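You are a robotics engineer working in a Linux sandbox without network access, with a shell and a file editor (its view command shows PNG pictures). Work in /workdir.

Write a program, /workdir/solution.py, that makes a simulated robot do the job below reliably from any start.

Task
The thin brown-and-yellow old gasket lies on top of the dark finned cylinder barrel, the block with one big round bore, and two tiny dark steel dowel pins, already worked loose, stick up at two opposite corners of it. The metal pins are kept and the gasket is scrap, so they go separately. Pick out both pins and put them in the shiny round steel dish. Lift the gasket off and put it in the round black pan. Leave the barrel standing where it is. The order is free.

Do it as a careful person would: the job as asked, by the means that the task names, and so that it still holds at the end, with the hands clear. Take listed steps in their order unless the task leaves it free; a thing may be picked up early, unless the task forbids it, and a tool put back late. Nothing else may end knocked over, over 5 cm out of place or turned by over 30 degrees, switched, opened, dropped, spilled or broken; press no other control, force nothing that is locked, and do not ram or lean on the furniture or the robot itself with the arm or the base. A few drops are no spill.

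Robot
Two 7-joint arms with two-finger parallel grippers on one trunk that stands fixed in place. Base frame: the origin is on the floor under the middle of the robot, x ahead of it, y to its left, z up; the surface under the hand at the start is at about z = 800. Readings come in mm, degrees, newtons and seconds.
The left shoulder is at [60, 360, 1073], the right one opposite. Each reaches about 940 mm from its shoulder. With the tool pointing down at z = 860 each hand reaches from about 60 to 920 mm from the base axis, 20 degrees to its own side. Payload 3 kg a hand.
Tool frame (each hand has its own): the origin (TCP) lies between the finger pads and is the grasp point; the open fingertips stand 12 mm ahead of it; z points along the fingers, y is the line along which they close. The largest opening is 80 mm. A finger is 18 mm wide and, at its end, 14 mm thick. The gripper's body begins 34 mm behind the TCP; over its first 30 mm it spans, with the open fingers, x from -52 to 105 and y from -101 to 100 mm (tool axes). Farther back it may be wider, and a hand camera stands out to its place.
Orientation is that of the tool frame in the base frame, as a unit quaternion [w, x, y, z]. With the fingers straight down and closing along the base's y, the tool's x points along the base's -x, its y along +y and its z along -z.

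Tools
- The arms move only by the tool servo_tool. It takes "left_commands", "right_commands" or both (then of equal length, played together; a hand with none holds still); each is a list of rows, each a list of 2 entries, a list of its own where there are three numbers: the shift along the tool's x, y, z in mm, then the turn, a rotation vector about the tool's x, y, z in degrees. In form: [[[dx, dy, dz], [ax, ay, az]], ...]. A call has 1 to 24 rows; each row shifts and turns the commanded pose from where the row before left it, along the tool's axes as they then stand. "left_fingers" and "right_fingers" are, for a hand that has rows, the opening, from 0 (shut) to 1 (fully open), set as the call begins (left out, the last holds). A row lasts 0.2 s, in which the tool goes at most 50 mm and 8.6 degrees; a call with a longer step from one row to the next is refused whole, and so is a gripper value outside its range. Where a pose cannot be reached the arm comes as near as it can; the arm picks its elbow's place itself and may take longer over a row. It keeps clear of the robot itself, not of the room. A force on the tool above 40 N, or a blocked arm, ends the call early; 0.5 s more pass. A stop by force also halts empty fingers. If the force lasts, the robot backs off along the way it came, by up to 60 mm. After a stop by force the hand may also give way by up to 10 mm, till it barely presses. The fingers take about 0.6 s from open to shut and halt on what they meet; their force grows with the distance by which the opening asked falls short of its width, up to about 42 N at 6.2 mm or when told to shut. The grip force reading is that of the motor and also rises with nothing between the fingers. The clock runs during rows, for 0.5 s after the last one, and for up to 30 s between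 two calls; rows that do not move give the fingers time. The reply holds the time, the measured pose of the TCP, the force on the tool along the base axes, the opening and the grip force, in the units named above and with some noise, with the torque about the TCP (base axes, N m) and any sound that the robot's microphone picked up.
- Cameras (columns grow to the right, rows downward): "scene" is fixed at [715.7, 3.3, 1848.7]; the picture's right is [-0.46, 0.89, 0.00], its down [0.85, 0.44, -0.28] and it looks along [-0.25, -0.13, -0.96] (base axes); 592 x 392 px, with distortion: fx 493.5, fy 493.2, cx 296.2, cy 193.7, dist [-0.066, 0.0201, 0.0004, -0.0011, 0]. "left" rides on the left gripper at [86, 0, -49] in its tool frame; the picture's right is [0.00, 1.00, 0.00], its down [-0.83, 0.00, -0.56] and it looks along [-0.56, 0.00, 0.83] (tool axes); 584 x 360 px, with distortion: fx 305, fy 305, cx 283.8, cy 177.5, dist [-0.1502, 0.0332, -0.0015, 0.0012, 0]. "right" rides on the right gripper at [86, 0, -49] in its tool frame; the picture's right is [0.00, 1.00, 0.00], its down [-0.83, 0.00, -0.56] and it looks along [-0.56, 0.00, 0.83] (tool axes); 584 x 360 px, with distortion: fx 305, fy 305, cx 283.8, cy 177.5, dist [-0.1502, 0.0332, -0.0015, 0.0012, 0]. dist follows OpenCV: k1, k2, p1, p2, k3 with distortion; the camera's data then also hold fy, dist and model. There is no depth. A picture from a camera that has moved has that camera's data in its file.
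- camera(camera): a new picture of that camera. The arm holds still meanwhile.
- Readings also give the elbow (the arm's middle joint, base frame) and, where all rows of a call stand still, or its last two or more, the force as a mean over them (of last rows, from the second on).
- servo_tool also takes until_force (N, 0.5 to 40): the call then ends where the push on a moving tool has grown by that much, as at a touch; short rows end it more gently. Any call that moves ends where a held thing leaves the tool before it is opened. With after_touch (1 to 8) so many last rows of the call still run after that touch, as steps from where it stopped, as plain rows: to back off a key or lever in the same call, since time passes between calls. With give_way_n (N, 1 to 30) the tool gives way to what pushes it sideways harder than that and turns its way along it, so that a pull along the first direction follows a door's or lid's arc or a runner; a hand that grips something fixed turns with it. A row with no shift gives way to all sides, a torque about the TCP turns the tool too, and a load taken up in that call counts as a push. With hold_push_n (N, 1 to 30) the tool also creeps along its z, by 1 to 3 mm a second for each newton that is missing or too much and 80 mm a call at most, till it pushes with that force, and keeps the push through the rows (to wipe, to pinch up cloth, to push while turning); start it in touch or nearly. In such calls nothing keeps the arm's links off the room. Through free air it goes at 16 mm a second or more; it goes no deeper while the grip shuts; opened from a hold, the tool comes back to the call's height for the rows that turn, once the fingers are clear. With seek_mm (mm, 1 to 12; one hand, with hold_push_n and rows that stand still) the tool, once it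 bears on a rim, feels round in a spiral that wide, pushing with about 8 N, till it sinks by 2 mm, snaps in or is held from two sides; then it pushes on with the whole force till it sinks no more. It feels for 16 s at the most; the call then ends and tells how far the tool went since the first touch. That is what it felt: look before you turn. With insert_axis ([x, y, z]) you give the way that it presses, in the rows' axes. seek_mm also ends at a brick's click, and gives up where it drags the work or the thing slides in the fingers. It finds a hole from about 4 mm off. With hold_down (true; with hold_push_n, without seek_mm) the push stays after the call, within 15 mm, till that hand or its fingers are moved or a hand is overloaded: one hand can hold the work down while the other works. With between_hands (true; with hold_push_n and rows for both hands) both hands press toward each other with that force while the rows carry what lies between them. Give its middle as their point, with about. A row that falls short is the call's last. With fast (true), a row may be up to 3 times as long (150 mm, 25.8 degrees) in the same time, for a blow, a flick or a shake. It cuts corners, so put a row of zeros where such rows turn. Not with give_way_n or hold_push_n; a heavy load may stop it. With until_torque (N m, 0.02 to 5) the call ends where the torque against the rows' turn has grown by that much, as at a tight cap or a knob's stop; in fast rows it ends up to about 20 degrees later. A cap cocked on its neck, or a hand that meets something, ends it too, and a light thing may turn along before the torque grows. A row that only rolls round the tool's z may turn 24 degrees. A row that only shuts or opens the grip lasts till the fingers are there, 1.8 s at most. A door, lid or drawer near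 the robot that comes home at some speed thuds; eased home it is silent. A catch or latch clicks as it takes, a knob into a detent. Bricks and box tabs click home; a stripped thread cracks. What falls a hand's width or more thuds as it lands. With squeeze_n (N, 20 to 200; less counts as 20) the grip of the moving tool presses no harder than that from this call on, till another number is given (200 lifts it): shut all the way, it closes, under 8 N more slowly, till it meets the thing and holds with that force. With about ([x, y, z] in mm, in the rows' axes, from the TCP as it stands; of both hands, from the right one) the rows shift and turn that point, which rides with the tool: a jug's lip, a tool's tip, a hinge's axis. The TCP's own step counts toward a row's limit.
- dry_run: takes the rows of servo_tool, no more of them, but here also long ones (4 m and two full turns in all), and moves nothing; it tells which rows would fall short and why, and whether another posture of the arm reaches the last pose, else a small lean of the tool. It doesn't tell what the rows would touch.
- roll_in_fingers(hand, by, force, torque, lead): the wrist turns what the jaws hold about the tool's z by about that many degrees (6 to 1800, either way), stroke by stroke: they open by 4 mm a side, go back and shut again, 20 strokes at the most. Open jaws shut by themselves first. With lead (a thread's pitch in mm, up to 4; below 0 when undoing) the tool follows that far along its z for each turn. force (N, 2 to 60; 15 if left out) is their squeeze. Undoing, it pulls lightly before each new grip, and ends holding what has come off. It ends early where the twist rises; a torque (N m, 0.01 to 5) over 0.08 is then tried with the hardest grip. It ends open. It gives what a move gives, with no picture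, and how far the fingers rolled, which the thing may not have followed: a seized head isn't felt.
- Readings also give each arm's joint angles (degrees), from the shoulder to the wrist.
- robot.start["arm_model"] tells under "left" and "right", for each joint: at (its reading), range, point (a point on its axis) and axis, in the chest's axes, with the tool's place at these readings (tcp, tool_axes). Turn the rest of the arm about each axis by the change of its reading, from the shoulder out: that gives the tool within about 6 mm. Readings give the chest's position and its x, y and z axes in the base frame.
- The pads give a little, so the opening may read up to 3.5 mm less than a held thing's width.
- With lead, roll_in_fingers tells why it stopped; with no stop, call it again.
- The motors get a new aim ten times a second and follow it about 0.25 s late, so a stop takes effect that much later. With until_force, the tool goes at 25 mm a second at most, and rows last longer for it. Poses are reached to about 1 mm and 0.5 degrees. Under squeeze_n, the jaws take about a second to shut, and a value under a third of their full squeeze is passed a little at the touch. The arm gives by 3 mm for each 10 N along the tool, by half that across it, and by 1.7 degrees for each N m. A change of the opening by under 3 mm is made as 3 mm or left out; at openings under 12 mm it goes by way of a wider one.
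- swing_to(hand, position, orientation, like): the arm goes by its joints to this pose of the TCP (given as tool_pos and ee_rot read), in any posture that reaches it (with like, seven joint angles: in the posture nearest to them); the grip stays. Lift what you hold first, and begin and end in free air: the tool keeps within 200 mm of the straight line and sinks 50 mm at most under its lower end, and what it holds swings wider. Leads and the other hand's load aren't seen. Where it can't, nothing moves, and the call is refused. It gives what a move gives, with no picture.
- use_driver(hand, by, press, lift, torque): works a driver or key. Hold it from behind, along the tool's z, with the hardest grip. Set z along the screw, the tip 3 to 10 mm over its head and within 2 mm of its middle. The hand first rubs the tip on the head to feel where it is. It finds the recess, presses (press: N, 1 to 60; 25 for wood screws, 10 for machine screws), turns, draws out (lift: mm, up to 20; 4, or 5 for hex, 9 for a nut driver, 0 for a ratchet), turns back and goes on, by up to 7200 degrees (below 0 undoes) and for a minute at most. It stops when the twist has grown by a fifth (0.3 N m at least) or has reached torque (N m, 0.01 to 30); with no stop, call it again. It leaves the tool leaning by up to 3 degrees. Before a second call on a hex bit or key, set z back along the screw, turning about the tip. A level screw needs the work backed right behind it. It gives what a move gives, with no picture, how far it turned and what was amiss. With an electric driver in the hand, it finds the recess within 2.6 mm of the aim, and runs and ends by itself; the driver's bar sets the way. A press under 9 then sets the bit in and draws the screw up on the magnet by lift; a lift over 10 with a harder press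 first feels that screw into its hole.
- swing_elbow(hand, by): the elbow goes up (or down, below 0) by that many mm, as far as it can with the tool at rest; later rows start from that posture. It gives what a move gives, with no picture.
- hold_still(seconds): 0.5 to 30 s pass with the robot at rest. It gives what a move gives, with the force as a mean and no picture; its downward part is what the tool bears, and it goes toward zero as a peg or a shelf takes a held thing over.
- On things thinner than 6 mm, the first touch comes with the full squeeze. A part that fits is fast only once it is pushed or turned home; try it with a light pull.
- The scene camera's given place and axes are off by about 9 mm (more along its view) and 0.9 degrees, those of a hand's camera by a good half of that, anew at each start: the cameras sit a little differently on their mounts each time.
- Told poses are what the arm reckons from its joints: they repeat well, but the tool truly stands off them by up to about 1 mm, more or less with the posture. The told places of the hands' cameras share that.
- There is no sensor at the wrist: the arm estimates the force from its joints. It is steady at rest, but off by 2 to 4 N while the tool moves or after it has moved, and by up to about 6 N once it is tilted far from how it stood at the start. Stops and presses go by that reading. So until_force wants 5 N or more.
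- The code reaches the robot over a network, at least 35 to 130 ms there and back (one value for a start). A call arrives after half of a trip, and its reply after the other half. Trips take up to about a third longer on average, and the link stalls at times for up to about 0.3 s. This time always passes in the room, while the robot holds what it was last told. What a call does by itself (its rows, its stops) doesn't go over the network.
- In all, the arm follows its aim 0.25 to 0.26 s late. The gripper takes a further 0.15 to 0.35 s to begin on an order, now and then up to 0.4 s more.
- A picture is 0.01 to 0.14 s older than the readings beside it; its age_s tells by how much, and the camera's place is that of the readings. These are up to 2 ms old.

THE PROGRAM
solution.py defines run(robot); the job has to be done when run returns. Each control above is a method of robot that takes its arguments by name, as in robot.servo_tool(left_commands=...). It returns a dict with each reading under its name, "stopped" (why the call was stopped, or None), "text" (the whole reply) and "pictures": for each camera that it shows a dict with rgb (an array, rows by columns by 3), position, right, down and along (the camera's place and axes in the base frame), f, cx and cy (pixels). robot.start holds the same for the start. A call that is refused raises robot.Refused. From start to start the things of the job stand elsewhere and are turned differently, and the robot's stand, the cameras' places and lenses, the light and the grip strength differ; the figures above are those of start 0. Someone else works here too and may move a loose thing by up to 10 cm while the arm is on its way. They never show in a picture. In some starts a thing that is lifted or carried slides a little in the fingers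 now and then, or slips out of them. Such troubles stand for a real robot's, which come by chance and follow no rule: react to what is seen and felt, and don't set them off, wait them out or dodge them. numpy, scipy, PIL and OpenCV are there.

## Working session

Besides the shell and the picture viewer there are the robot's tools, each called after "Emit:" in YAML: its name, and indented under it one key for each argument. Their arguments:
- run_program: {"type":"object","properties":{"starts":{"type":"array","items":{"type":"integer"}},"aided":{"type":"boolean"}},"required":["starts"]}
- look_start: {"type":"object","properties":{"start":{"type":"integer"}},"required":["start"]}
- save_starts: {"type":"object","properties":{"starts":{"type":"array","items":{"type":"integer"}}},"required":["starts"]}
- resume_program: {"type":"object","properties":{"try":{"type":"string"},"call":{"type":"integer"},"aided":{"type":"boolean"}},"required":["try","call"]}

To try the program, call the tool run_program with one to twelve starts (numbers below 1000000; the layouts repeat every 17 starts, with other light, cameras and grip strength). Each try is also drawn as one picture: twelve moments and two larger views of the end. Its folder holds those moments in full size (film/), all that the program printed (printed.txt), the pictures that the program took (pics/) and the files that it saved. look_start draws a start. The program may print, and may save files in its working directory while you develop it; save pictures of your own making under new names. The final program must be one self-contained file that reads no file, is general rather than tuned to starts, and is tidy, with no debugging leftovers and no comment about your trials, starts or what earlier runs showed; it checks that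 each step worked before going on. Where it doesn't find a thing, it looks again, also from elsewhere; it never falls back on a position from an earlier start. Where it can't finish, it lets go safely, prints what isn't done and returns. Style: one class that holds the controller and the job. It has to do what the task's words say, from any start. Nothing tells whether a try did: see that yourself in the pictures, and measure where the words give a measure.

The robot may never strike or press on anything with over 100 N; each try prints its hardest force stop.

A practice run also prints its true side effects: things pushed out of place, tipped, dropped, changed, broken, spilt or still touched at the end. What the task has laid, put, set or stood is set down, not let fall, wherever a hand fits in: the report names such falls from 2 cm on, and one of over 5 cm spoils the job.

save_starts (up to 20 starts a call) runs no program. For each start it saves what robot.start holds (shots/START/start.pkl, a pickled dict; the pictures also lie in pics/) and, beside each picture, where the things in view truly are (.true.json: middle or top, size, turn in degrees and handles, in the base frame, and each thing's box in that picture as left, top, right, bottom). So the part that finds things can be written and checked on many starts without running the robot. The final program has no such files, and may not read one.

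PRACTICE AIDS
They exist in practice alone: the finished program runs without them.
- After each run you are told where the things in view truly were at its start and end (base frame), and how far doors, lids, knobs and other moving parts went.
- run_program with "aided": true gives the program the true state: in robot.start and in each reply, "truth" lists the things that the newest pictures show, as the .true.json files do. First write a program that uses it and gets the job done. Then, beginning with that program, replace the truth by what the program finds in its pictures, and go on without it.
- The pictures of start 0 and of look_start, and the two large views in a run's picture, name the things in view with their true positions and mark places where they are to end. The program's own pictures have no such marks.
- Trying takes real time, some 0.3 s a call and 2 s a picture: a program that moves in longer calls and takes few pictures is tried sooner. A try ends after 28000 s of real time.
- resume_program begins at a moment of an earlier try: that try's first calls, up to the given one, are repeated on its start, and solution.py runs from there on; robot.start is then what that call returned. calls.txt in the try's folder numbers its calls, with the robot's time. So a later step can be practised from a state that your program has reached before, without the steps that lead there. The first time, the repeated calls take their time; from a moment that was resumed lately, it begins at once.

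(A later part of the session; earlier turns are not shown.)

Emit:
run_program:
  starts: [1,2,5,6,7,15]
  aided: true

```text
start 1: the program ran to its end; ended at 134 s after 104 calls; force stops 2, the hardest at 40 N; side effects: none; picture: runs/010_start1/film.png
truly, at the start (base frame, mm): dowel pin middle [595.0, -80.0, 896.0], turned -90.0 degrees; steel parts dish middle [496.0, -413.0, 821.0], turned -150.0 degrees; dowel pin middle [565.0, -20.0, 896.0], turned -90.0 degrees; old head gasket middle [595.0, -56.0, 889.0], turned -90.0 degrees; drain pan middle [466.0, 173.0, 826.0], turned 120.0 degrees; air filter box middle [734.0, 438.0, 843.0], turned -90.0 degrees; bottle cap middle [897.0, 138.0, 843.0], turned 149.0 degrees; petrol bottle middle [832.0, 29.0, 843.0], turned 149.0 degrees; cylinder barrel middle [590.0, -52.0, 844.0], turned -90.0 degrees; pliers middle [920.0, 320.0, 808.0], turned 38.0 degrees
truly, at the end (base frame, mm): dowel pin middle [532.0, -302.0, 804.0], turned 166.0 degrees; steel parts dish middle [496.0, -414.0, 821.0], turned -150.0 degrees; dowel pin middle [517.0, -414.0, 821.0], turned -125.0 degrees; old head gasket middle [466.0, 169.0, 805.0], turned -93.0 degrees; drain pan middle [466.0, 173.0, 826.0], turned 120.0 degrees; cylinder barrel middle [590.0, -52.0, 844.0], turned -90.0 degrees; air filter box middle [734.0, 438.0, 843.0], turned -90.0 degrees; petrol bottle middle [832.0, 29.0, 843.0], turned 149.0 degrees; bottle cap middle [897.0, 138.0, 843.0], turned 149.0 degrees
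51. 897.] err [-0.2 -0.1  4.8] rot 0.34 F [-1.3, 1.1, 1.0] w 40.1 0.1 stopped in row 7 (left hand): the force on the tool changed by as much as was asked; the commanded pose now lies on the row's line, as far along as the tool got t 97.5 []
   * old head gasket ([566.0, -57.0, 889.0], -90.0, 0)
drag 3.0 [574.7, -51.3, 901.7] [2.6, 0.6, 9.4] None
go left [574.7 -51.3 956.7] err [-1.1  0.  -4.9] rot 0.32 F [-0.8, -0.7, -1.2] w 40.1 0.1 None t 100.9 []
go left [475.5  -6.  988.5] err [-0.7  0.6  0.5] rot 0.74 F [-0.4, -0.5, -1.5] w 40.1 0.1 None t 104.2 []
go left [492.  -26.  943.1] err [ 0.8 -0.1  0. ] rot 0.68 F [0.5, -3.4, -1.8] w 30.0 0.1 None t 106.6 []
go left [497.  -26.  893.1] err [-0.4  0.3 -0.8] rot 0.44 F [-0.4, -3.3, -2.2] w 30.0 0.0 None t 108.0 []
go left [522.  -26.  893.1] err [-0.2  0.2  0.8] rot 0.35 F [0.4, -3.2, -3.0] w 30.0 0.1 None t 110.0 []
   * old head gasket ([569.0, -58.0, 891.0], -91.0, 3)
grip left 0 -> 7.4 19.0 F [0.4, -3.0, 1.2] [522.8, -26.0, 895.7] None
   * old head gasket ([564.0, -57.0, 937.0], -91.0, 30)
go left [522.  -26.  963.1] err [ 0.5  0.7 -1.6] rot 0.40 F [1.4, -4.0, -1.1] w 1.0 23.2 None t 115.6 []
   * old head gasket ([564.0, -57.0, 938.0], -90.0, 30)
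   * old head gasket ([550.0, -58.0, 962.0], -91.0, 55)
go left [ 522.5  -25.3 1001.5] err [ 0.  -0.4 -0.5] rot 0.66 F [-0.8, -4.0, -0.7] w 1.0 23.0 None t 117.0 []
   * old head gasket ([485.0, 167.0, 961.0], -90.0, 54)
go left [ 457.6  199.  1000. ] err [-0.3 -0.2 -0.1] rot 0.20 F [0.3, -0.7, -1.4] w 1.0 22.8 None t 120.0 []
   * old head gasket ([486.0, 167.0, 859.0], -90.0, 54)
go left [457.6 199.  897.7] err [ 0.  -0.4 -0.6] rot 0.29 F [0.2, -3.3, -1.1] w 1.0 22.7 None t 122.0 []
   * old head gasket ([485.0, 168.0, 846.0], -90.0, 54)
go left [457.6 199.  883.7] err [-0.4  0.8  0.7] rot 0.38 F [-0.1, -2.8, -0.8] w 1.0 23.0 None t 124.0 []
   * old head gasket ([476.0, 168.0, 837.0], -97.0, 42)
grip left 40 -> 40.1 0.1 F [0.2, -2.7, -1.2] [457.1, 199.8, 884.5] None
   * old head gasket ([471.0, 170.0, 828.0], -96.0, 28)
grip left 80 -> 79.9 0.1 F [0.0, -2.7, -1.3] [457.1, 199.8, 884.5] None
   * old head gasket ([466.0, 169.0, 805.0], -93.0, 0)
go left [448.8 199.  894.8] err [ 0.7  0.2 -0.5] rot 0.38 F [-0.5, -2.9, -1.9] w 79.9 0.0 None t 128.7 []
go left [ 448.8  199.  1014.8] err [-0.5 -0.8  0.3] rot 0.38 F [0.7, -2.2, -1.4] w 79.9 0.1 None t 131.1 []
go left [471.  164.3 963.8] err [-0.8  0.3  0.7] rot 0.32 F [-1.4, 1.4, -0.3] w 79.9 0.1 None t 133.2 []

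start 2: the program crashed; ended at 27 s after 24 calls; force stops 0; side effects: dowel is still touched; picture: runs/010_start2/film.png
truly, at the start (base frame, mm): dowel pin middle [545.0, 70.0, 896.0], turned -90.0 degrees; steel parts dish middle [764.0, -143.0, 821.0], turned 118.0 degrees; dowel pin middle [515.0, 130.0, 896.0], turned -90.0 degrees; old head gasket middle [545.0, 94.0, 889.0], turned -90.0 degrees; drain pan middle [480.0, 287.0, 826.0], turned 134.0 degrees; cylinder barrel middle [540.0, 98.0, 844.0], turned -90.0 degrees
truly, at the end (base frame, mm): dowel pin middle [763.0, -143.0, 923.0], turned -125.0 degrees; steel parts dish middle [764.0, -143.0, 821.0], turned 118.0 degrees; dowel pin middle [515.0, 130.0, 896.0], turned -90.0 degrees; old head gasket middle [545.0, 94.0, 889.0], turned -90.0 degrees; drain pan middle [480.0, 287.0, 826.0], turned 134.0 degrees; scouring pad middle [970.0, -170.0, 805.0]; paint brush middle [930.0, -310.0, 808.0], turned 5.0 degrees; petrol bottle middle [782.0, 179.0, 843.0], turned 149.0 degrees; cylinder barrel middle [540.0, 98.0, 844.0], turned -90.0 degrees; wire brush middle [1050.0, -50.0, 820.0], turned -8.0 degrees; air filter box middle [684.0, 588.0, 843.0], turned -90.0 degrees; engine degreaser bottle middle [1150.0, -350.0, 935.0], turned -70.0 degrees
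   * dowel pin [([515.0, 130.0, 896.0], 0), ([545.0, 70.0, 896.0], 0)]
   * steel parts dish ([764.0, -143.0, 821.0], 118.0, 0)
   * old head gasket ([545.0, 94.0, 889.0], -90.0, 0)
   * drain pan ([480.0, 287.0, 826.0], 134.0, 0)
   * cylinder barrel ([540.0, 98.0, 844.0], -90.0, 0)
go left [ 580.  270. 1160.] err [-0.3 -0.3  0. ] rot 0.16 F [0.1, -0.1, 0.1] w 80.0 0.1 None t 1.5 []
go right [ 580. -270. 1160.] err [-0.5  0.1  1.6] rot 0.51 F [-0.7, -1.3, 0.0] w 80.0 0.1 None t 2.9 []
go left [ 420.  470. 1150.] err [ 0.5  0.2 -0.4] rot 0.38 F [0.1, -0.8, -0.5] w 80.0 0.0 None t 5.0 []
go right [ 578.1   94.  1032.9] err [ 0.2 -0.4 -1. ] rot 0.15 F [-1.1, -2.1, 0.0] w 80.0 0.0 None t 7.3 []
go right [546.7  94.  964. ] err [ 0.5  0.  -0.1] rot 0.58 F [-0.6, -1.3, -0.1] w 80.0 0.1 None t 9.5 []
go right [545.  127.2 956.3] err [ 0.1  0.1 -0.3] rot 0.48 F [-1.2, -2.2, -0.1] w 80.0 0.0 None t 13.3 []
go right [546.2  95.2 964. ] err [ 0.   0.3 -0.1] rot 0.34 F [-0.7, 0.9, -0.4] w 80.0 0.1 None t 16.1 []
go right [545.  70. 950.] err [0.  0.  0.3] rot 0.36 F [0.7, 0.5, -1.8] w 26.1 0.0 None t 18.1 []
go right [545.  70. 914.] err [0.2 0.6 0.2] rot 0.33 F [0.6, -1.0, 0.1] w 26.1 0.1 None t 18.9 []
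go right [545.  70. 904.] err [-0.3 -0.4 -0.8] rot 0.26 F [-0.9, -0.3, 0.4] w 26.1 0.1 None t 20.1 []
grip right 0 -> 7.5 23.4 F [-1.0, -0.3, 0.4] [544.7, 69.6, 903.2] None
   * dowel pin [([515.0, 130.0, 896.0], 0), ([546.0, 70.0, 918.0], 0)]
go right [545.  70. 925.] err [0.7 0.2 0.2] rot 0.26 F [-0.2, -0.5, -2.1] w 7.5 23.4 None t 24.0 []
   * dowel pin [([515.0, 130.0, 896.0], 0), ([763.0, -143.0, 923.0], 0)]
Traceback (most recent call last):
  File "solution.py", line 116, in run
    d.go(h, [dish[0], dish[1], 930], R, step=25)
    ~~~~^^^^^^^^^^^^^^^^^^^^^^^^^^^^^^^^^^^^^^^^
  File "solution.py", line 38, in go
    o = s.servo(h, rows[i:i + 24], fingers, **kw)
  File "solution.py", line 88, in servo
    def servo(s, *a, **k): return s.upd(Dev.servo(s, *a, **k))
                                  ~~~~~^^^^^^^^^^^^^^^^^^^^^^^
  File "solution.py", line 83, in upd
    else: key = (v[0]['centre'], v[0]['yaw'], v[0]['tilt'])
                                 ~~~~^^^^^^^
KeyError: 'yaw'

start 5: the program crashed; ended at 28 s after 24 calls; force stops 0; side effects: dowel is still touched; picture: runs/010_start5/film.png
truly, at the start (base frame, mm): dowel pin middle [545.0, -80.0, 896.0], turned -90.0 degrees; steel parts dish middle [702.0, -373.0, 821.0], turned 74.0 degrees; dowel pin middle [515.0, -20.0, 896.0], turned -90.0 degrees; old head gasket middle [545.0, -56.0, 889.0], turned -90.0 degrees; drain pan middle [464.0, 414.0, 826.0], turned -136.0 degrees; air filter box middle [684.0, 438.0, 843.0], turned -90.0 degrees; bottle cap middle [847.0, 138.0, 843.0], turned 149.0 degrees; pliers middle [870.0, 320.0, 808.0], turned 38.0 degrees; petrol bottle middle [782.0, 29.0, 843.0], turned 149.0 degrees; pressure plate middle [634.0, 545.0,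 812.0], turned -90.0 degrees; cylinder barrel middle [540.0, -52.0, 844.0], turned -90.0 degrees; clutch hub middle [712.0, 541.0, 810.0], turned -90.0 degrees; pipe-handled hammer middle [796.0, 505.0, 813.0], turned -96.0 degrees
truly, at the end (base frame, mm): dowel pin middle [701.0, -374.0, 923.0], turned -125.0 degrees; steel parts dish middle [702.0, -373.0, 821.0], turned 74.0 degrees; dowel pin middle [515.0, -20.0, 896.0], turned -90.0 degrees; old head gasket middle [545.0, -56.0, 889.0], turned -90.0 degrees; drain pan middle [464.0, 414.0, 826.0], turned -136.0 degrees; paint brush middle [930.0, -460.0, 808.0], turned 5.0 degrees; scouring pad middle [970.0, -320.0, 805.0]; cylinder barrel middle [540.0, -52.0, 844.0], turned -90.0 degrees; petrol bottle middle [782.0, 29.0, 843.0], turned 149.0 degrees; air filter box middle [684.0, 438.0, 843.0], turned -90.0 degrees; pressure plate middle [634.0, 545.0, 812.0], turned -90.0 degrees; large spanner middle [600.0, 625.0, 804.0], turned 144.0 degrees; wire brush middle [1050.0, -200.0, 820.0], turned -8.0 degrees; engine bracket middle [605.0, 648.0, 802.0], turned 144.0 degrees; medium spanner middle [592.0, 698.0, 803.0], turned 136.0 degrees
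.0], 74.0, 0)
   * old head gasket ([545.0, -56.0, 889.0], -90.0, 0)
   * drain pan ([464.0, 414.0, 826.0], -136.0, 0)
   * cylinder barrel ([540.0, -52.0, 844.0], -90.0, 0)
go left [ 580.  270. 1160.] err [-0.5 -0.1  0.5] rot 0.36 F [-0.6, 1.5, 2.0] w 80.0 0.0 None t 1.4 []
go right [ 580. -270. 1160.] err [ 0.   0.  -0.1] rot 0.26 F [1.2, -1.1, 1.3] w 80.0 0.1 None t 2.9 []
   * large spanner ([600.0, 625.0, 804.0], 144.0, 0)
   * medium spanner ([592.0, 698.0, 803.0], 136.0, 0)
go left [ 420.  470. 1150.] err [-0.1 -0.6 -0.9] rot 0.20 F [0.2, 1.2, 1.3] w 80.0 0.1 None t 4.9 []
go right [ 578.1  -56.  1032.9] err [-1.1  0.2  0.1] rot 0.16 F [2.5, -0.6, -1.0] w 80.0 0.1 None t 6.7 []
go right [546.7 -56.  964. ] err [ 0.9 -0.1  0.3] rot 0.56 F [-0.4, -1.4, -0.3] w 80.0 0.1 None t 9.0 []
go right [545.  -22.8 956.3] err [ 0.1 -0.  -0. ] rot 0.15 F [4.2, -0.6, 1.9] w 80.0 0.0 None t 12.9 []
go right [546.2 -54.8 964. ] err [ 0.3  0.4 -0.6] rot 0.27 F [0.1, 0.0, -0.3] w 80.0 0.0 None t 15.8 []
go right [545. -80. 950.] err [-0.1 -0.3  0.4] rot 0.12 F [1.7, 0.6, 0.0] w 25.8 0.0 None t 18.1 []
go right [545. -80. 914.] err [-0.8  0.3  0.7] rot 0.03 F [2.0, -0.1, -0.5] w 25.8 0.0 None t 19.0 []
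go right [545. -80. 904.] err [ 0.6  0.  -1. ] rot 0.12 F [1.3, -0.2, 0.7] w 25.8 0.0 None t 20.2 []
   * dowel pin [([515.0, -20.0, 896.0], 0), ([546.0, -81.0, 896.0], 0)]
grip right 0 -> 7.5 19.2 F [1.2, -0.3, 0.6] [545.7, -80.0, 903.1] None
   * dowel pin [([515.0, -20.0, 896.0], 0), ([545.0, -81.0, 918.0], 0)]
go right [545. -80. 925.] err [ 0.1 -0.1 -0.4] rot 0.12 F [1.4, 0.2, -0.1] w 7.5 19.3 None t 24.4 []
   * dowel pin [([515.0, -20.0, 896.0], 0), ([701.0, -374.0, 923.0], 0)]
Traceback (most recent call last):
  File "solution.py", line 116, in run
    d.go(h, [dish[0], dish[1], 930], R, step=25)
    ~~~~^^^^^^^^^^^^^^^^^^^^^^^^^^^^^^^^^^^^^^^^
  File "solution.py", line 38, in go
    o = s.servo(h, rows[i:i + 24], fingers, **kw)
  File "solution.py", line 88, in servo
    def servo(s, *a, **k): return s.upd(Dev.servo(s, *a, **k))
                                  ~~~~~^^^^^^^^^^^^^^^^^^^^^^^
  File "solution.py", line 83, in upd
    else: key = (v[0]['centre'], v[0]['yaw'], v[0]['tilt'])
                                 ~~~~^^^^^^^
KeyError: 'yaw'

start 6: the program crashed; ended at 29 s after 24 calls; force stops 0; side effects: dowel is still touched; picture: runs/010_start6/film.png
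truly, at the start (base frame, mm): dowel pin middle [695.0, -30.0, 896.0], turned -90.0 degrees; steel parts dish middle [867.0, -371.0, 821.0], turned 102.0 degrees; dowel pin middle [665.0, 30.0, 896.0], turned -90.0 degrees; old head gasket middle [695.0, -6.0, 889.0], turned -90.0 degrees; drain pan middle [489.0, 176.0, 826.0], turned 70.0 degrees; cylinder barrel middle [690.0, -2.0, 844.0], turned -90.0 degrees; petrol bottle middle [932.0, 79.0, 843.0], turned 149.0 degrees
truly, at the end (base frame, mm): dowel pin middle [865.0, -371.0, 921.0], turned -125.0 degrees; steel parts dish middle [867.0, -371.0, 821.0], turned 102.0 degrees; dowel pin middle [665.0, 30.0, 896.0], turned -90.0 degrees; old head gasket middle [695.0, -6.0, 889.0], turned -90.0 degrees; drain pan middle [489.0, 176.0, 826.0], turned 70.0 degrees; paint brush middle [1080.0, -410.0, 808.0], turned 5.0 degrees; scouring pad middle [1120.0, -270.0, 805.0]; cylinder barrel middle [690.0, -2.0, 844.0], turned -90.0 degrees; wire brush middle [1200.0, -150.0, 820.0], turned -8.0 degrees; petrol bottle middle [932.0, 79.0, 843.0], turned 149.0 degrees; engine degreaser bottle middle [1300.0, -450.0, 935.0], turned -70.0 degrees
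   * dowel pin [([665.0, 30.0, 896.0], 0), ([695.0, -30.0, 896.0], 0)]
   * steel parts dish ([867.0, -371.0, 821.0], 102.0, 0)
   * old head gasket ([695.0, -6.0, 889.0], -90.0, 0)
   * drain pan ([489.0, 176.0, 826.0], 70.0, 0)
   * cylinder barrel ([690.0, -2.0, 844.0], -90.0, 0)
go left [ 580.  270. 1160.] err [-1.1 -0.9  0.4] rot 0.38 F [-1.4, -2.2, 1.7] w 79.9 0.1 None t 1.4 []
go right [ 580. -270. 1160.] err [-0.3  1.   0.7] rot 0.43 F [-1.4, 1.0, 0.4] w 79.9 0.0 None t 2.8 []
go left [ 420.  470. 1150.] err [ 0.8 -0.4  0.9] rot 0.47 F [0.4, -1.0, 1.9] w 79.9 0.2 None t 4.8 []
go right [ 728.1   -6.  1032.9] err [-51.5 -91.1  43.6] rot 1.35 F [-0.3, 0.2, -1.2] w 79.9 0.1 None t 7.0 []
go right [696.7  -6.  964. ] err [-0.2 -0.7  0.6] rot 0.50 F [-0.9, 0.4, 0.1] w 79.9 0.0 None t 9.6 []
go right [695.   27.2 956.3] err [ 0.4 -0.1 -1. ] rot 0.41 F [-1.4, 2.5, 0.1] w 79.9 0.0 None t 13.6 []
go right [696.2  -4.8 964. ] err [-0.4  0.3 -0. ] rot 0.49 F [0.5, 1.3, -0.1] w 79.9 0.1 None t 16.5 []
go right [695. -30. 950.] err [-0.1  0.3  0.1] rot 0.43 F [-0.2, 0.2, -1.9] w 25.8 0.0 None t 18.8 []
go right [695. -30. 914.] err [-0.2  0.  -1. ] rot 0.24 F [0.9, 0.4, -0.6] w 25.8 0.0 None t 19.9 []
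go right [695. -30. 904.] err [-0.3 -0.1  1. ] rot 0.31 F [-0.2, 1.4, 0.8] w 25.8 0.1 None t 20.9 []
grip right 0 -> 7.1 22.1 F [-0.1, 1.3, 0.8] [694.7, -30.0, 905.1] None
   * dowel pin [([665.0, 30.0, 896.0], 0), ([696.0, -30.0, 916.0], 0)]
go right [695. -30. 925.] err [0.9 0.  0. ] rot 0.29 F [0.0, 0.6, -0.1] w 7.1 22.3 None t 24.8 []
   * dowel pin [([665.0, 30.0, 896.0], 0), ([865.0, -371.0, 921.0], 0)]
Traceback (most recent call last):
  File "solution.py", line 116, in run
    d.go(h, [dish[0], dish[1], 930], R, step=25)
    ~~~~^^^^^^^^^^^^^^^^^^^^^^^^^^^^^^^^^^^^^^^^
  File "solution.py", line 38, in go
    o = s.servo(h, rows[i:i + 24], fingers, **kw)
  File "solution.py", line 88, in servo
    def servo(s, *a, **k): return s.upd(Dev.servo(s, *a, **k))
                                  ~~~~~^^^^^^^^^^^^^^^^^^^^^^^
  File "solution.py", line 83, in upd
    else: key = (v[0]['centre'], v[0]['yaw'], v[0]['tilt'])
                                 ~~~~^^^^^^^
KeyError: 'yaw'

start 7: the program ran to its end; ended at 135 s after 110 calls; force stops 0; side effects: none; picture: runs/010_start7/film.png
truly, at the start (base frame, mm): dowel pin middle [645.0, -80.0, 896.0], turned -90.0 degrees; steel parts dish middle [534.0, -230.0, 821.0], turned -5.0 degrees; dowel pin middle [615.0, -20.0, 896.0], turned -90.0 degrees; old head gasket middle [645.0, -56.0, 889.0], turned -90.0 degrees; drain pan middle [471.0, 220.0, 826.0], turned 12.0 degrees; cylinder barrel middle [640.0, -52.0, 844.0], turned -90.0 degrees; air filter box middle [784.0, 438.0, 843.0], turned -90.0 degrees
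truly, at the end (base frame, mm): dowel pin middle [514.0, -229.0, 821.0], turned -125.0 degrees; steel parts dish middle [534.0, -230.0, 821.0], turned -5.0 degrees; dowel pin middle [554.0, -230.0, 821.0], turned -125.0 degrees; old head gasket middle [472.0, 215.0, 805.0], turned -93.0 degrees; drain pan middle [471.0, 220.0, 826.0], turned 12.0 degrees; cylinder barrel middle [640.0, -52.0, 844.0], turned -90.0 degrees; air filter box middle [784.0, 438.0, 843.0], turned -90.0 degrees
 0. ] rot 0.47 F [1.3, -0.6, 0.7] w 40.0 0.1 None t 97.2 []
go left [626. -51. 897.] err [ 0.7 -0.2  5.1] rot 0.38 F [-0.6, -0.3, 0.6] w 40.0 0.1 stopped in row 7 (left hand): the force on the tool changed by as much as was asked; the commanded pose now lies on the row's line, as far along as the tool got t 99.3 []
   * old head gasket ([616.0, -57.0, 889.0], -89.0, 0)
drag 3.0 [624.9, -51.2, 902.1] [2.6, -0.2, 8.0] None
go left [624.9 -51.2 957.1] err [-1.9  0.  -4.9] rot 0.41 F [0.1, -1.3, -0.2] w 40.0 0.1 None t 102.5 []
go left [525.5  -6.  988.5] err [ 0.9 -0.7 -0.6] rot 0.16 F [0.5, -0.7, -1.2] w 40.0 0.2 None t 105.5 []
go left [542.  -26.  943.1] err [-0.8  0.2 -0.2] rot 0.19 F [3.0, -2.8, 1.7] w 30.1 0.0 None t 107.6 []
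go left [547.  -26.  893.1] err [-0.3  0.4  0.3] rot 0.12 F [2.4, -3.1, 1.3] w 30.1 0.1 None t 109.0 []
go left [572.  -26.  893.1] err [ 0.   0.  -0.6] rot 0.48 F [1.6, -2.5, 0.1] w 30.1 0.0 None t 110.9 []
   * old head gasket ([619.0, -58.0, 892.0], -91.0, 4)
grip left 0 -> 7.0 30.5 F [1.9, -2.2, 5.8] [572.6, -26.2, 896.4] None
   * old head gasket ([614.0, -59.0, 936.0], -91.0, 31)
go left [572.  -26.  963.1] err [ 0.2 -0.8 -3.3] rot 1.39 F [2.3, -4.7, -0.2] w 1.1 18.2 None t 116.9 []
   * old head gasket ([601.0, -58.0, 961.0], -91.0, 54)
go left [572.2 -26.8 999.8] err [0.1 0.4 0.1] rot 0.25 F [2.8, -3.0, -1.8] w 1.1 17.8 None t 118.1 []
   * old head gasket ([490.0, 214.0, 962.0], -90.0, 54)
go left [ 462.6  246.  1000. ] err [-0.9 -1.5  0.9] rot 0.41 F [2.1, -0.2, 0.5] w 1.1 18.6 None t 121.6 []
   * old head gasket ([492.0, 215.0, 860.0], -90.0, 54)
go left [462.6 246.  897.7] err [-0.3 -0.2  0.3] rot 0.41 F [2.5, -1.7, 0.2] w 1.1 18.2 None t 123.4 []
   * old head gasket ([493.0, 214.0, 846.0], -91.0, 54)
go left [462.6 246.  883.7] err [ 0.4 -0.4 -0.1] rot 0.11 F [0.9, -2.3, -0.2] w 1.1 18.1 None t 125.6 []
   * old head gasket ([484.0, 214.0, 837.0], -96.0, 41)
grip left 40 -> 40.0 0.0 F [0.4, -2.4, -0.2] [463.0, 245.8, 882.5] None
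   * old head gasket ([479.0, 215.0, 828.0], -95.0, 28)
grip left 80 -> 79.9 0.1 F [0.5, -2.4, -0.1] [463.0, 245.8, 882.5] None
   * old head gasket ([472.0, 215.0, 805.0], -93.0, 0)
go left [453.8 246.  894.8] err [0.  0.3 1.1] rot 0.11 F [0.5, -2.8, 0.2] w 79.9 0.0 None t 130.0 []
go left [ 453.8  246.  1014.8] err [-0.4  0.  -1.2] rot 0.19 F [1.3, -1.1, -2.2] w 79.9 0.1 None t 132.2 []
go left [476.  211.3 963.8] err [ 0.7 -0.4  0.6] rot 0.26 F [0.6, -0.1, -0.4] w 79.9 0.1 None t 134.2 []

start 15: the program ran to its end; ended at 131 s after 104 calls; force stops 0; side effects: none; picture: runs/010_start15/film.png
truly, at the start (base frame, mm): dowel pin middle [645.0, -30.0, 896.0], turned -90.0 degrees; steel parts dish middle [456.0, -62.0, 821.0], turned -85.0 degrees; dowel pin middle [615.0, 30.0, 896.0], turned -90.0 degrees; old head gasket middle [645.0, -6.0, 889.0], turned -90.0 degrees; drain pan middle [511.0, 239.0, 826.0], turned 69.0 degrees; cylinder barrel middle [640.0, -2.0, 844.0], turned -90.0 degrees
truly, at the end (base frame, mm): dowel pin middle [436.0, -63.0, 821.0], turned -125.0 degrees; steel parts dish middle [456.0, -62.0, 821.0], turned -85.0 degrees; dowel pin middle [476.0, -63.0, 821.0], turned -126.0 degrees; old head gasket middle [516.0, 236.0, 805.0], turned -89.0 degrees; drain pan middle [515.0, 241.0, 826.0], turned 69.0 degrees; cylinder barrel middle [640.0, -2.0, 844.0], turned -90.0 degrees; air filter box middle [784.0, 488.0, 843.0], turned -90.0 degrees; petrol bottle middle [882.0, 79.0, 843.0], turned 149.0 degrees; bottle cap middle [947.0, 188.0, 843.0], turned 149.0 degrees
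, -89.0, 0)
drag 3.0 [624.8, -1.6, 901.4] [3.0, 1.3, 9.7] None
go left [624.8  -1.6 956.4] err [-1.5  0.6 -5.5] rot 0.34 F [1.6, -1.7, 0.1] w 40.0 0.1 None t 97.0 []
go left [525.5  44.  988.5] err [-0.1  0.2  1.2] rot 0.40 F [-0.4, 0.6, 1.0] w 40.0 0.1 None t 100.0 []
go left [544.7  35.  943.1] err [ 0.2 -0.4 -0.8] rot 0.34 F [3.1, -3.5, 3.1] w 30.0 0.1 None t 102.9 []
go left [549.1  32.7 893.1] err [-0.   0.  -0.4] rot 0.34 F [1.0, -4.4, 3.0] w 30.0 0.1 None t 104.5 []
go left [571.2  21.  893.1] err [-0.2 -0.3 -0.4] rot 0.43 F [3.9, -4.4, 1.8] w 30.0 0.2 None t 106.5 []
   * old head gasket ([617.0, -7.0, 891.0], -89.0, 3)
grip left 0 -> 9.1 19.5 F [2.4, -4.3, 5.4] [571.3, 20.7, 895.5] None
   * old head gasket ([611.0, -5.0, 932.0], -93.0, 31)
go left [571.2  21.  963.1] err [-0.2 -0.5 -2.2] rot 1.02 F [3.6, -3.5, 0.5] w 1.1 18.1 None t 112.1 []
   * old head gasket ([599.0, 2.0, 956.0], -100.0, 54)
go left [ 571.    20.5 1000.9] err [ 1.   0.7 -0.3] rot 0.19 F [2.3, -3.0, 1.5] w 1.1 18.0 None t 114.7 []
   * old head gasket ([532.0, 227.0, 956.0], -100.0, 54)
go left [ 505.9  247.4 1000. ] err [-0.3 -1.4  0.1] rot 0.24 F [1.7, -2.7, 0.0] w 1.1 17.6 None t 117.6 []
   * old head gasket ([532.0, 228.0, 956.0], -100.0, 54)
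   * old head gasket ([533.0, 230.0, 853.0], -100.0, 54)
   * drain pan ([514.0, 241.0, 826.0], 69.0, 0)
go left [505.9 247.4 897.7] err [ 0.8  1.4 -0.7] rot 0.33 F [2.2, -2.8, 1.7] w 1.1 17.4 None t 119.5 []
   * old head gasket ([532.0, 230.0, 848.0], -100.0, 54)
go left [505.9 247.4 883.7] err [-0.5  0.8  8.6] rot 0.27 F [3.4, -2.5, 2.5] w 1.1 17.6 stopped in row 5 (left hand): the force on the tool changed by as much as was asked; the commanded pose now lies on the row's line, as far along as the tool got t 121.2 []
   * old head gasket ([528.0, 235.0, 841.0], -90.0, 49)
   * drain pan ([515.0, 241.0, 826.0], 69.0, 0)
grip left 40 -> 40.0 0.0 F [2.8, -3.4, 1.6] [506.2, 248.7, 892.4] None
   * old head gasket ([523.0, 238.0, 834.0], -91.0, 37)
grip left 80 -> 79.9 0.0 F [2.7, -3.4, 1.6] [506.2, 248.7, 892.4] None
   * old head gasket ([522.0, 238.0, 831.0], -91.0, 33)
go left [498.1 251.5 894.8] err [ 0.4 -0.3  0.1] rot 0.19 F [4.0, -3.4, 0.7] w 79.9 0.0 None t 125.1 []
   * old head gasket ([516.0, 236.0, 805.0], -89.0, 0)
go left [ 498.1  251.5 1014.8] err [-0.9  0.3 -0. ] rot 0.41 F [2.3, -2.6, 1.9] w 79.9 0.1 None t 127.3 []
go left [520.  232.3 963.8] err [ 0.7  0.2 -0.4] rot 0.29 F [0.3, 2.1, 1.1] w 79.9 0.0 None t 129.9 []
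```

```bash
cd /workdir; ls; ls dev runs; cat dev/base.py; echo ------; cat dev/e8.py
```

```text
dev
pics
runs
shots
solution.py
start0
dev:
base.py
e1.py
e2.py
e3.py
e4.py
e5.py
e6.py
e7.py
e8.py
fused.npy
geo.py
m0.npy
m0.png
m12.png
m16.png
m4.png
m8.png
mont.py
t1.py
t2.py
t3.py
truth.py
v.png

runs:
002_start0
003_start0
004_start0
005_start0
006_start0
006_start3
006_start4
007_start0
008_start0
009_start0
010_start1
010_start15
010_start2
010_start5
010_start6
010_start7
import numpy as np, cv2, pickle, time
from scipy.spatial.transform import Rotation as Rot

def down(yaw=0.0, pitch=0.0, roll=0.0):
    """tool pointing down; yaw about base z; pitch about tool y; roll about tool x"""
    R0 = np.diag([-1.0, 1.0, -1.0])
    return Rot.from_euler('z', yaw, degrees=True).as_matrix() @ R0 @ Rot.from_euler('y', pitch, degrees=True).as_matrix() @ Rot.from_euler('x', roll, degrees=True).as_matrix()

def quat(R):
    x, y, z, w = Rot.from_matrix(R).as_quat()
    return [float(w), float(x), float(y), float(z)]

class Dev:
    def __init__(s, robot):
        s.r = robot; s.last = robot.start; s.n = 0; s.log = []
    def pose(s, h):
        w, x, y, z = s.last[h + '_ee_rot']
        return np.array(s.last[h + '_tool_pos'], float), Rot.from_quat([x, y, z, w]).as_matrix()
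    def rows(s, p, R, p1, R1, step=45, turn=8):
        rv = Rot.from_matrix(R.T @ R1).as_rotvec()
        n = int(max(1, np.ceil(np.linalg.norm(p1 - p) / step), np.ceil(np.degrees(np.linalg.norm(rv)) / turn)))
        out = []
        for i in range(n):
            Ri = R @ Rot.from_rotvec(rv * i / n).as_matrix()
            out.append([(Ri.T @ (p1 - p) / n).tolist(), np.degrees(rv / n).tolist()])
        return out
    def servo(s, h, rows, fingers=None, **kw):
        if fingers is not None: kw[h + '_fingers'] = fingers
        kw[h + '_commands'] = rows
        s.last = s.r.servo_tool(**kw)
        return s.last
    def go(s, h, p1, R1=None, fingers=None, step=45, turn=8, **kw):
        p, R = s.pose(h)
        p1 = np.array(p1, float)
        if R1 is None: R1 = R
        rows = s.rows(p, R, p1, R1, step, turn)
        for i in range(0, len(rows), 24):
            o = s.servo(h, rows[i:i + 24], fingers, **kw)
            if o['stopped']: break
        p, R = s.pose(h)
        print('go', h, p1.round(1), 'err', (p - p1).round(1), 'rot %.2f' % np.degrees(Rot.from_matrix(R.T @ R1).magnitude()), 'F', o[h + '_contact_force'], 'w', o[h + '_grip_width'], o[h+'_gripper_force'], o['stopped'], 't', o['t'], list(o.get('pictures', {})))
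        return o
    def grip(s, h, w, n=4, **kw):
        o = s.servo(h, [[[0, 0, 0], [0, 0, 0]]] * n, w / 80, **kw)
        print('grip', h, w, '->', o[h + '_grip_width'], o[h + '_gripper_force'], 'F', o[h + '_contact_force'], o[h + '_tool_pos'], o['stopped'])
        return o
    def snap(s, c, tag=''):
        o = s.r.camera(camera=c)
        pic = o['pictures'][c]
        rec = {k: v for k, v in o.items() if k != 'pictures'}
        rec['pic'] = pic; rec['cam'] = c; rec['tag'] = tag
        pickle.dump(rec, open('snap_%03d.pkl' % s.n, 'wb'))
        s.n += 1
        return o
    def things(s, o=None):
        o = o or s.r.start
        T = {}
        t = o['truth']
        if isinstance(t, dict): t = t.get('things', t)
        for u in t: T.setdefault(u['name'], []).append(u)
        return T
    def look_pose(s, target, dist, yaw, pitch):
        R = down(yaw, pitch)
        cam = np.array(target, float) - dist * (R @ np.array([-0.5623, 0, 0.8269]))
        return cam - R @ np.array([86, 0, -49.0]), R

def side(psi, th, up=1):
    """fingers point along heading psi, th degrees below level; they close in the upright plane"""
    a, t = np.radians(psi), np.radians(th)
    z = np.array([np.cos(t) * np.cos(a), np.cos(t) * np.sin(a), -np.sin(t)])
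    y = up * np.array([np.sin(t) * np.cos(a), np.sin(t) * np.sin(a), np.cos(t)])
    return np.column_stack([np.cross(y, z), y, z])
def show(o, names=('gasket', 'barrel')):
    for t in o['truth']:
        if any(n in t['name'] for n in names): print('   ', t['name'], t['centre'], t['yaw'], t['tilt'], t['foot_top_z'], t['size'])
------
class D2(Dev):
    def __init__(s, robot):
        Dev.__init__(s, robot); s.T = {}; s.seen = {}; s.upd(robot.start)
    def upd(s, o):
        for k, v in s.things(o).items():
            if k == 'dowel pin':
                key = sorted((t['centre'], t['tilt']) for t in v)
            else: key = (v[0]['centre'], v[0]['yaw'], v[0]['tilt'])
            s.T[k] = v
            if s.seen.get(k) != key and any(n in k for n in ('gasket', 'barrel', 'pin', 'dish', 'pan')): print('   *', k, key)
            s.seen[k] = key
        return o
    def servo(s, *a, **k): return s.upd(Dev.servo(s, *a, **k))
    def snap(s, *a): return s.upd(Dev.snap(s, *a))
    def C(s, n): return np.array(s.T[n][0]['centre'])
    def look(s, h, tgt, dist, yaw, pitch, tag):
        p, R = s.look_pose(tgt, dist, yaw, pitch)
        s.go(h, p, R); s.servo(h, [[[0,0,0],[0,0,0]]]); return s.snap(h, tag)
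def run(robot):
    d = D2(robot); C = d.C
    for h, sg in (('left', 1), ('right', -1)):
        d.go(h, [580, sg * 270, 1160], down(0, 26))
    for h in ('left', 'right'): d.snap(h, 'survey')
    d.go('left', [420, 470, 1150], down(-20))
    h = 'right'
    for dist, yaw, pitch in ((230, 0, 30), (150, 0, 0), (150, 90, 25), (150, 45, 0)):
        d.look(h, C('old head gasket'), dist, yaw, pitch, 'cal')
    for k in range(2):
        g = C('old head gasket')
        pin = g + [(0, -24, 7), (-30, 36, 7)][k]
        R = down(45)
        d.go(h, [pin[0], pin[1], 950], R, fingers=26/80)
        d.snap(h, 'overpin')
        pin = min([np.array(t['centre']) for t in d.T['dowel pin']], key=lambda p: np.linalg.norm(p - pin))
        d.go(h, [pin[0], pin[1], 914], R)
        d.go(h, [pin[0], pin[1], 904], R, step=5)
        d.grip(h, 0, 4, squeeze_n=20)
        d.go(h, [pin[0], pin[1], 925], R, step=5)
        dish = C('steel parts dish')
        R = down(10)
        d.go(h, [dish[0], dish[1], 930], R, step=25)
        d.snap(h, 'dishheld')
        dish = C('steel parts dish')
        d.go(h, [dish[0] + 20*(2*k-1), dish[1], 925], R, step=25)
        d.go(h, [dish[0] + 20*(2*k-1), dish[1], 835], R, step=25)
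        o = d.go(h, [dish[0] + 20*(2*k-1), dish[1], 820], R, step=2, until_force=5)
        d.grip(h, 26, 3)
        d.go(h, [dish[0] + 20*(2*k-1), dish[1], 930], R, step=25)
        d.snap(h, 'dishpins')
        d.go(h, [dish[0], dish[1], 960], R, step=25)
    d.look(h, C('steel parts dish'), 220, 10, 20, 'dishpins')
    d.go(h, [420, -470, 1150], down(20))
    h = 'left'
    d.look(h, C('drain pan'), 260, -20, 20, 'pan')
    for dist, yaw, pitch in ((230, 0, 30), (150, -90, 25), (150, -45, 0), (150, 0, 0)):
        d.look(h, C('old head gasket'), dist, yaw, pitch, 'cal')
    R = down(0)
    b = C('cylinder barrel') + [-10, 2, 45]
    g = C('old head gasket')
    for k in range(4):
        need = g[0] - 15 - (b[0] - 31)
        if need < 2.5: break
        c = g + [-15 + 24, 6, 0]
        d.go(h, c + [0, 0, 18], R, fingers=40/80)
        o = d.go(h, c + [0, 0, 8], R, step=1.5, until_force=5)
        n = min(20, int(np.ceil(need / 1.5)))
        o = d.servo(h, [[[0,0,0],[0,0,0]]]*4+[[[need / n,0,0],[0,0,0]]]*n, hold_push_n=9)
        print('drag', need, o['left_tool_pos'], o['left_contact_force'], o['stopped'])
        d.snap(h, 'pressing')
        p, _ = d.pose(h)
        d.go(h, p + [0,0,55], R, step=15)
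        d.snap(h, 'dragged')
        g = C('old head gasket')
    edge = g + [-50.5, 31, -0.5]
    PSI, TH, DEP, UP = 0, 30, 20, 2.5
    if np.linalg.norm(C('steel parts dish')[:2] - edge[:2] + [100, 0]) < 140: PSI = -28
    d.go(h, edge + [-40, 20, 100], down(-90))
    R = side(PSI, TH)
    f = np.array([np.cos(np.radians(PSI)), np.sin(np.radians(PSI)), 0])
    w0 = 17 * np.tan(np.radians(TH)) + 1
    tip = edge + DEP * f + [0, 0, 0.5 + UP]
    tcp = tip - 12.5 * R[:, 2] - w0 / 2 * R[:, 1]
    d.go(h, tcp - 30 * f + [0, 0, 50], R, fingers=30/80)
    d.go(h, tcp - 25 * f, R, step=15)
    d.go(h, tcp, R, step=4, until_force=6)
    d.snap(h, 'inserted')
    d.grip(h, 0, 3, squeeze_n=20)
    d.go(h, tcp + [0, 0, 70], R, step=5)
    d.snap(h, 'held')
    pan = C('drain pan')
    R = side(PSI, 54)
    d.go(h, d.pose(h)[0] + [0, 0, 40], R, step=20)
    far = np.array([pan[0], pan[1], 805.]) + 48 * f
    tcp = far - 96 * R[:, 2] + (26 if PSI == 0 else 5) * R[:, 0]
    d.go(h, [tcp[0], tcp[1], 1000], R, step=20)
    d.snap(h, 'overpan')
    d.go(h, tcp + [0, 0, 15], R, step=20)
    d.go(h, tcp + [0, 0, 1], R, step=2, until_force=5)
    for w in (40, 80): d.grip(h, w, 2)
    d.go(h, tcp - 15 * R[:, 2], R, step=3)
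    d.go(h, tcp - 15 * R[:, 2] + [0, 0, 120], R, step=15)
    d.look(h, C('drain pan'), 220, -60, 20, 'panend')
```

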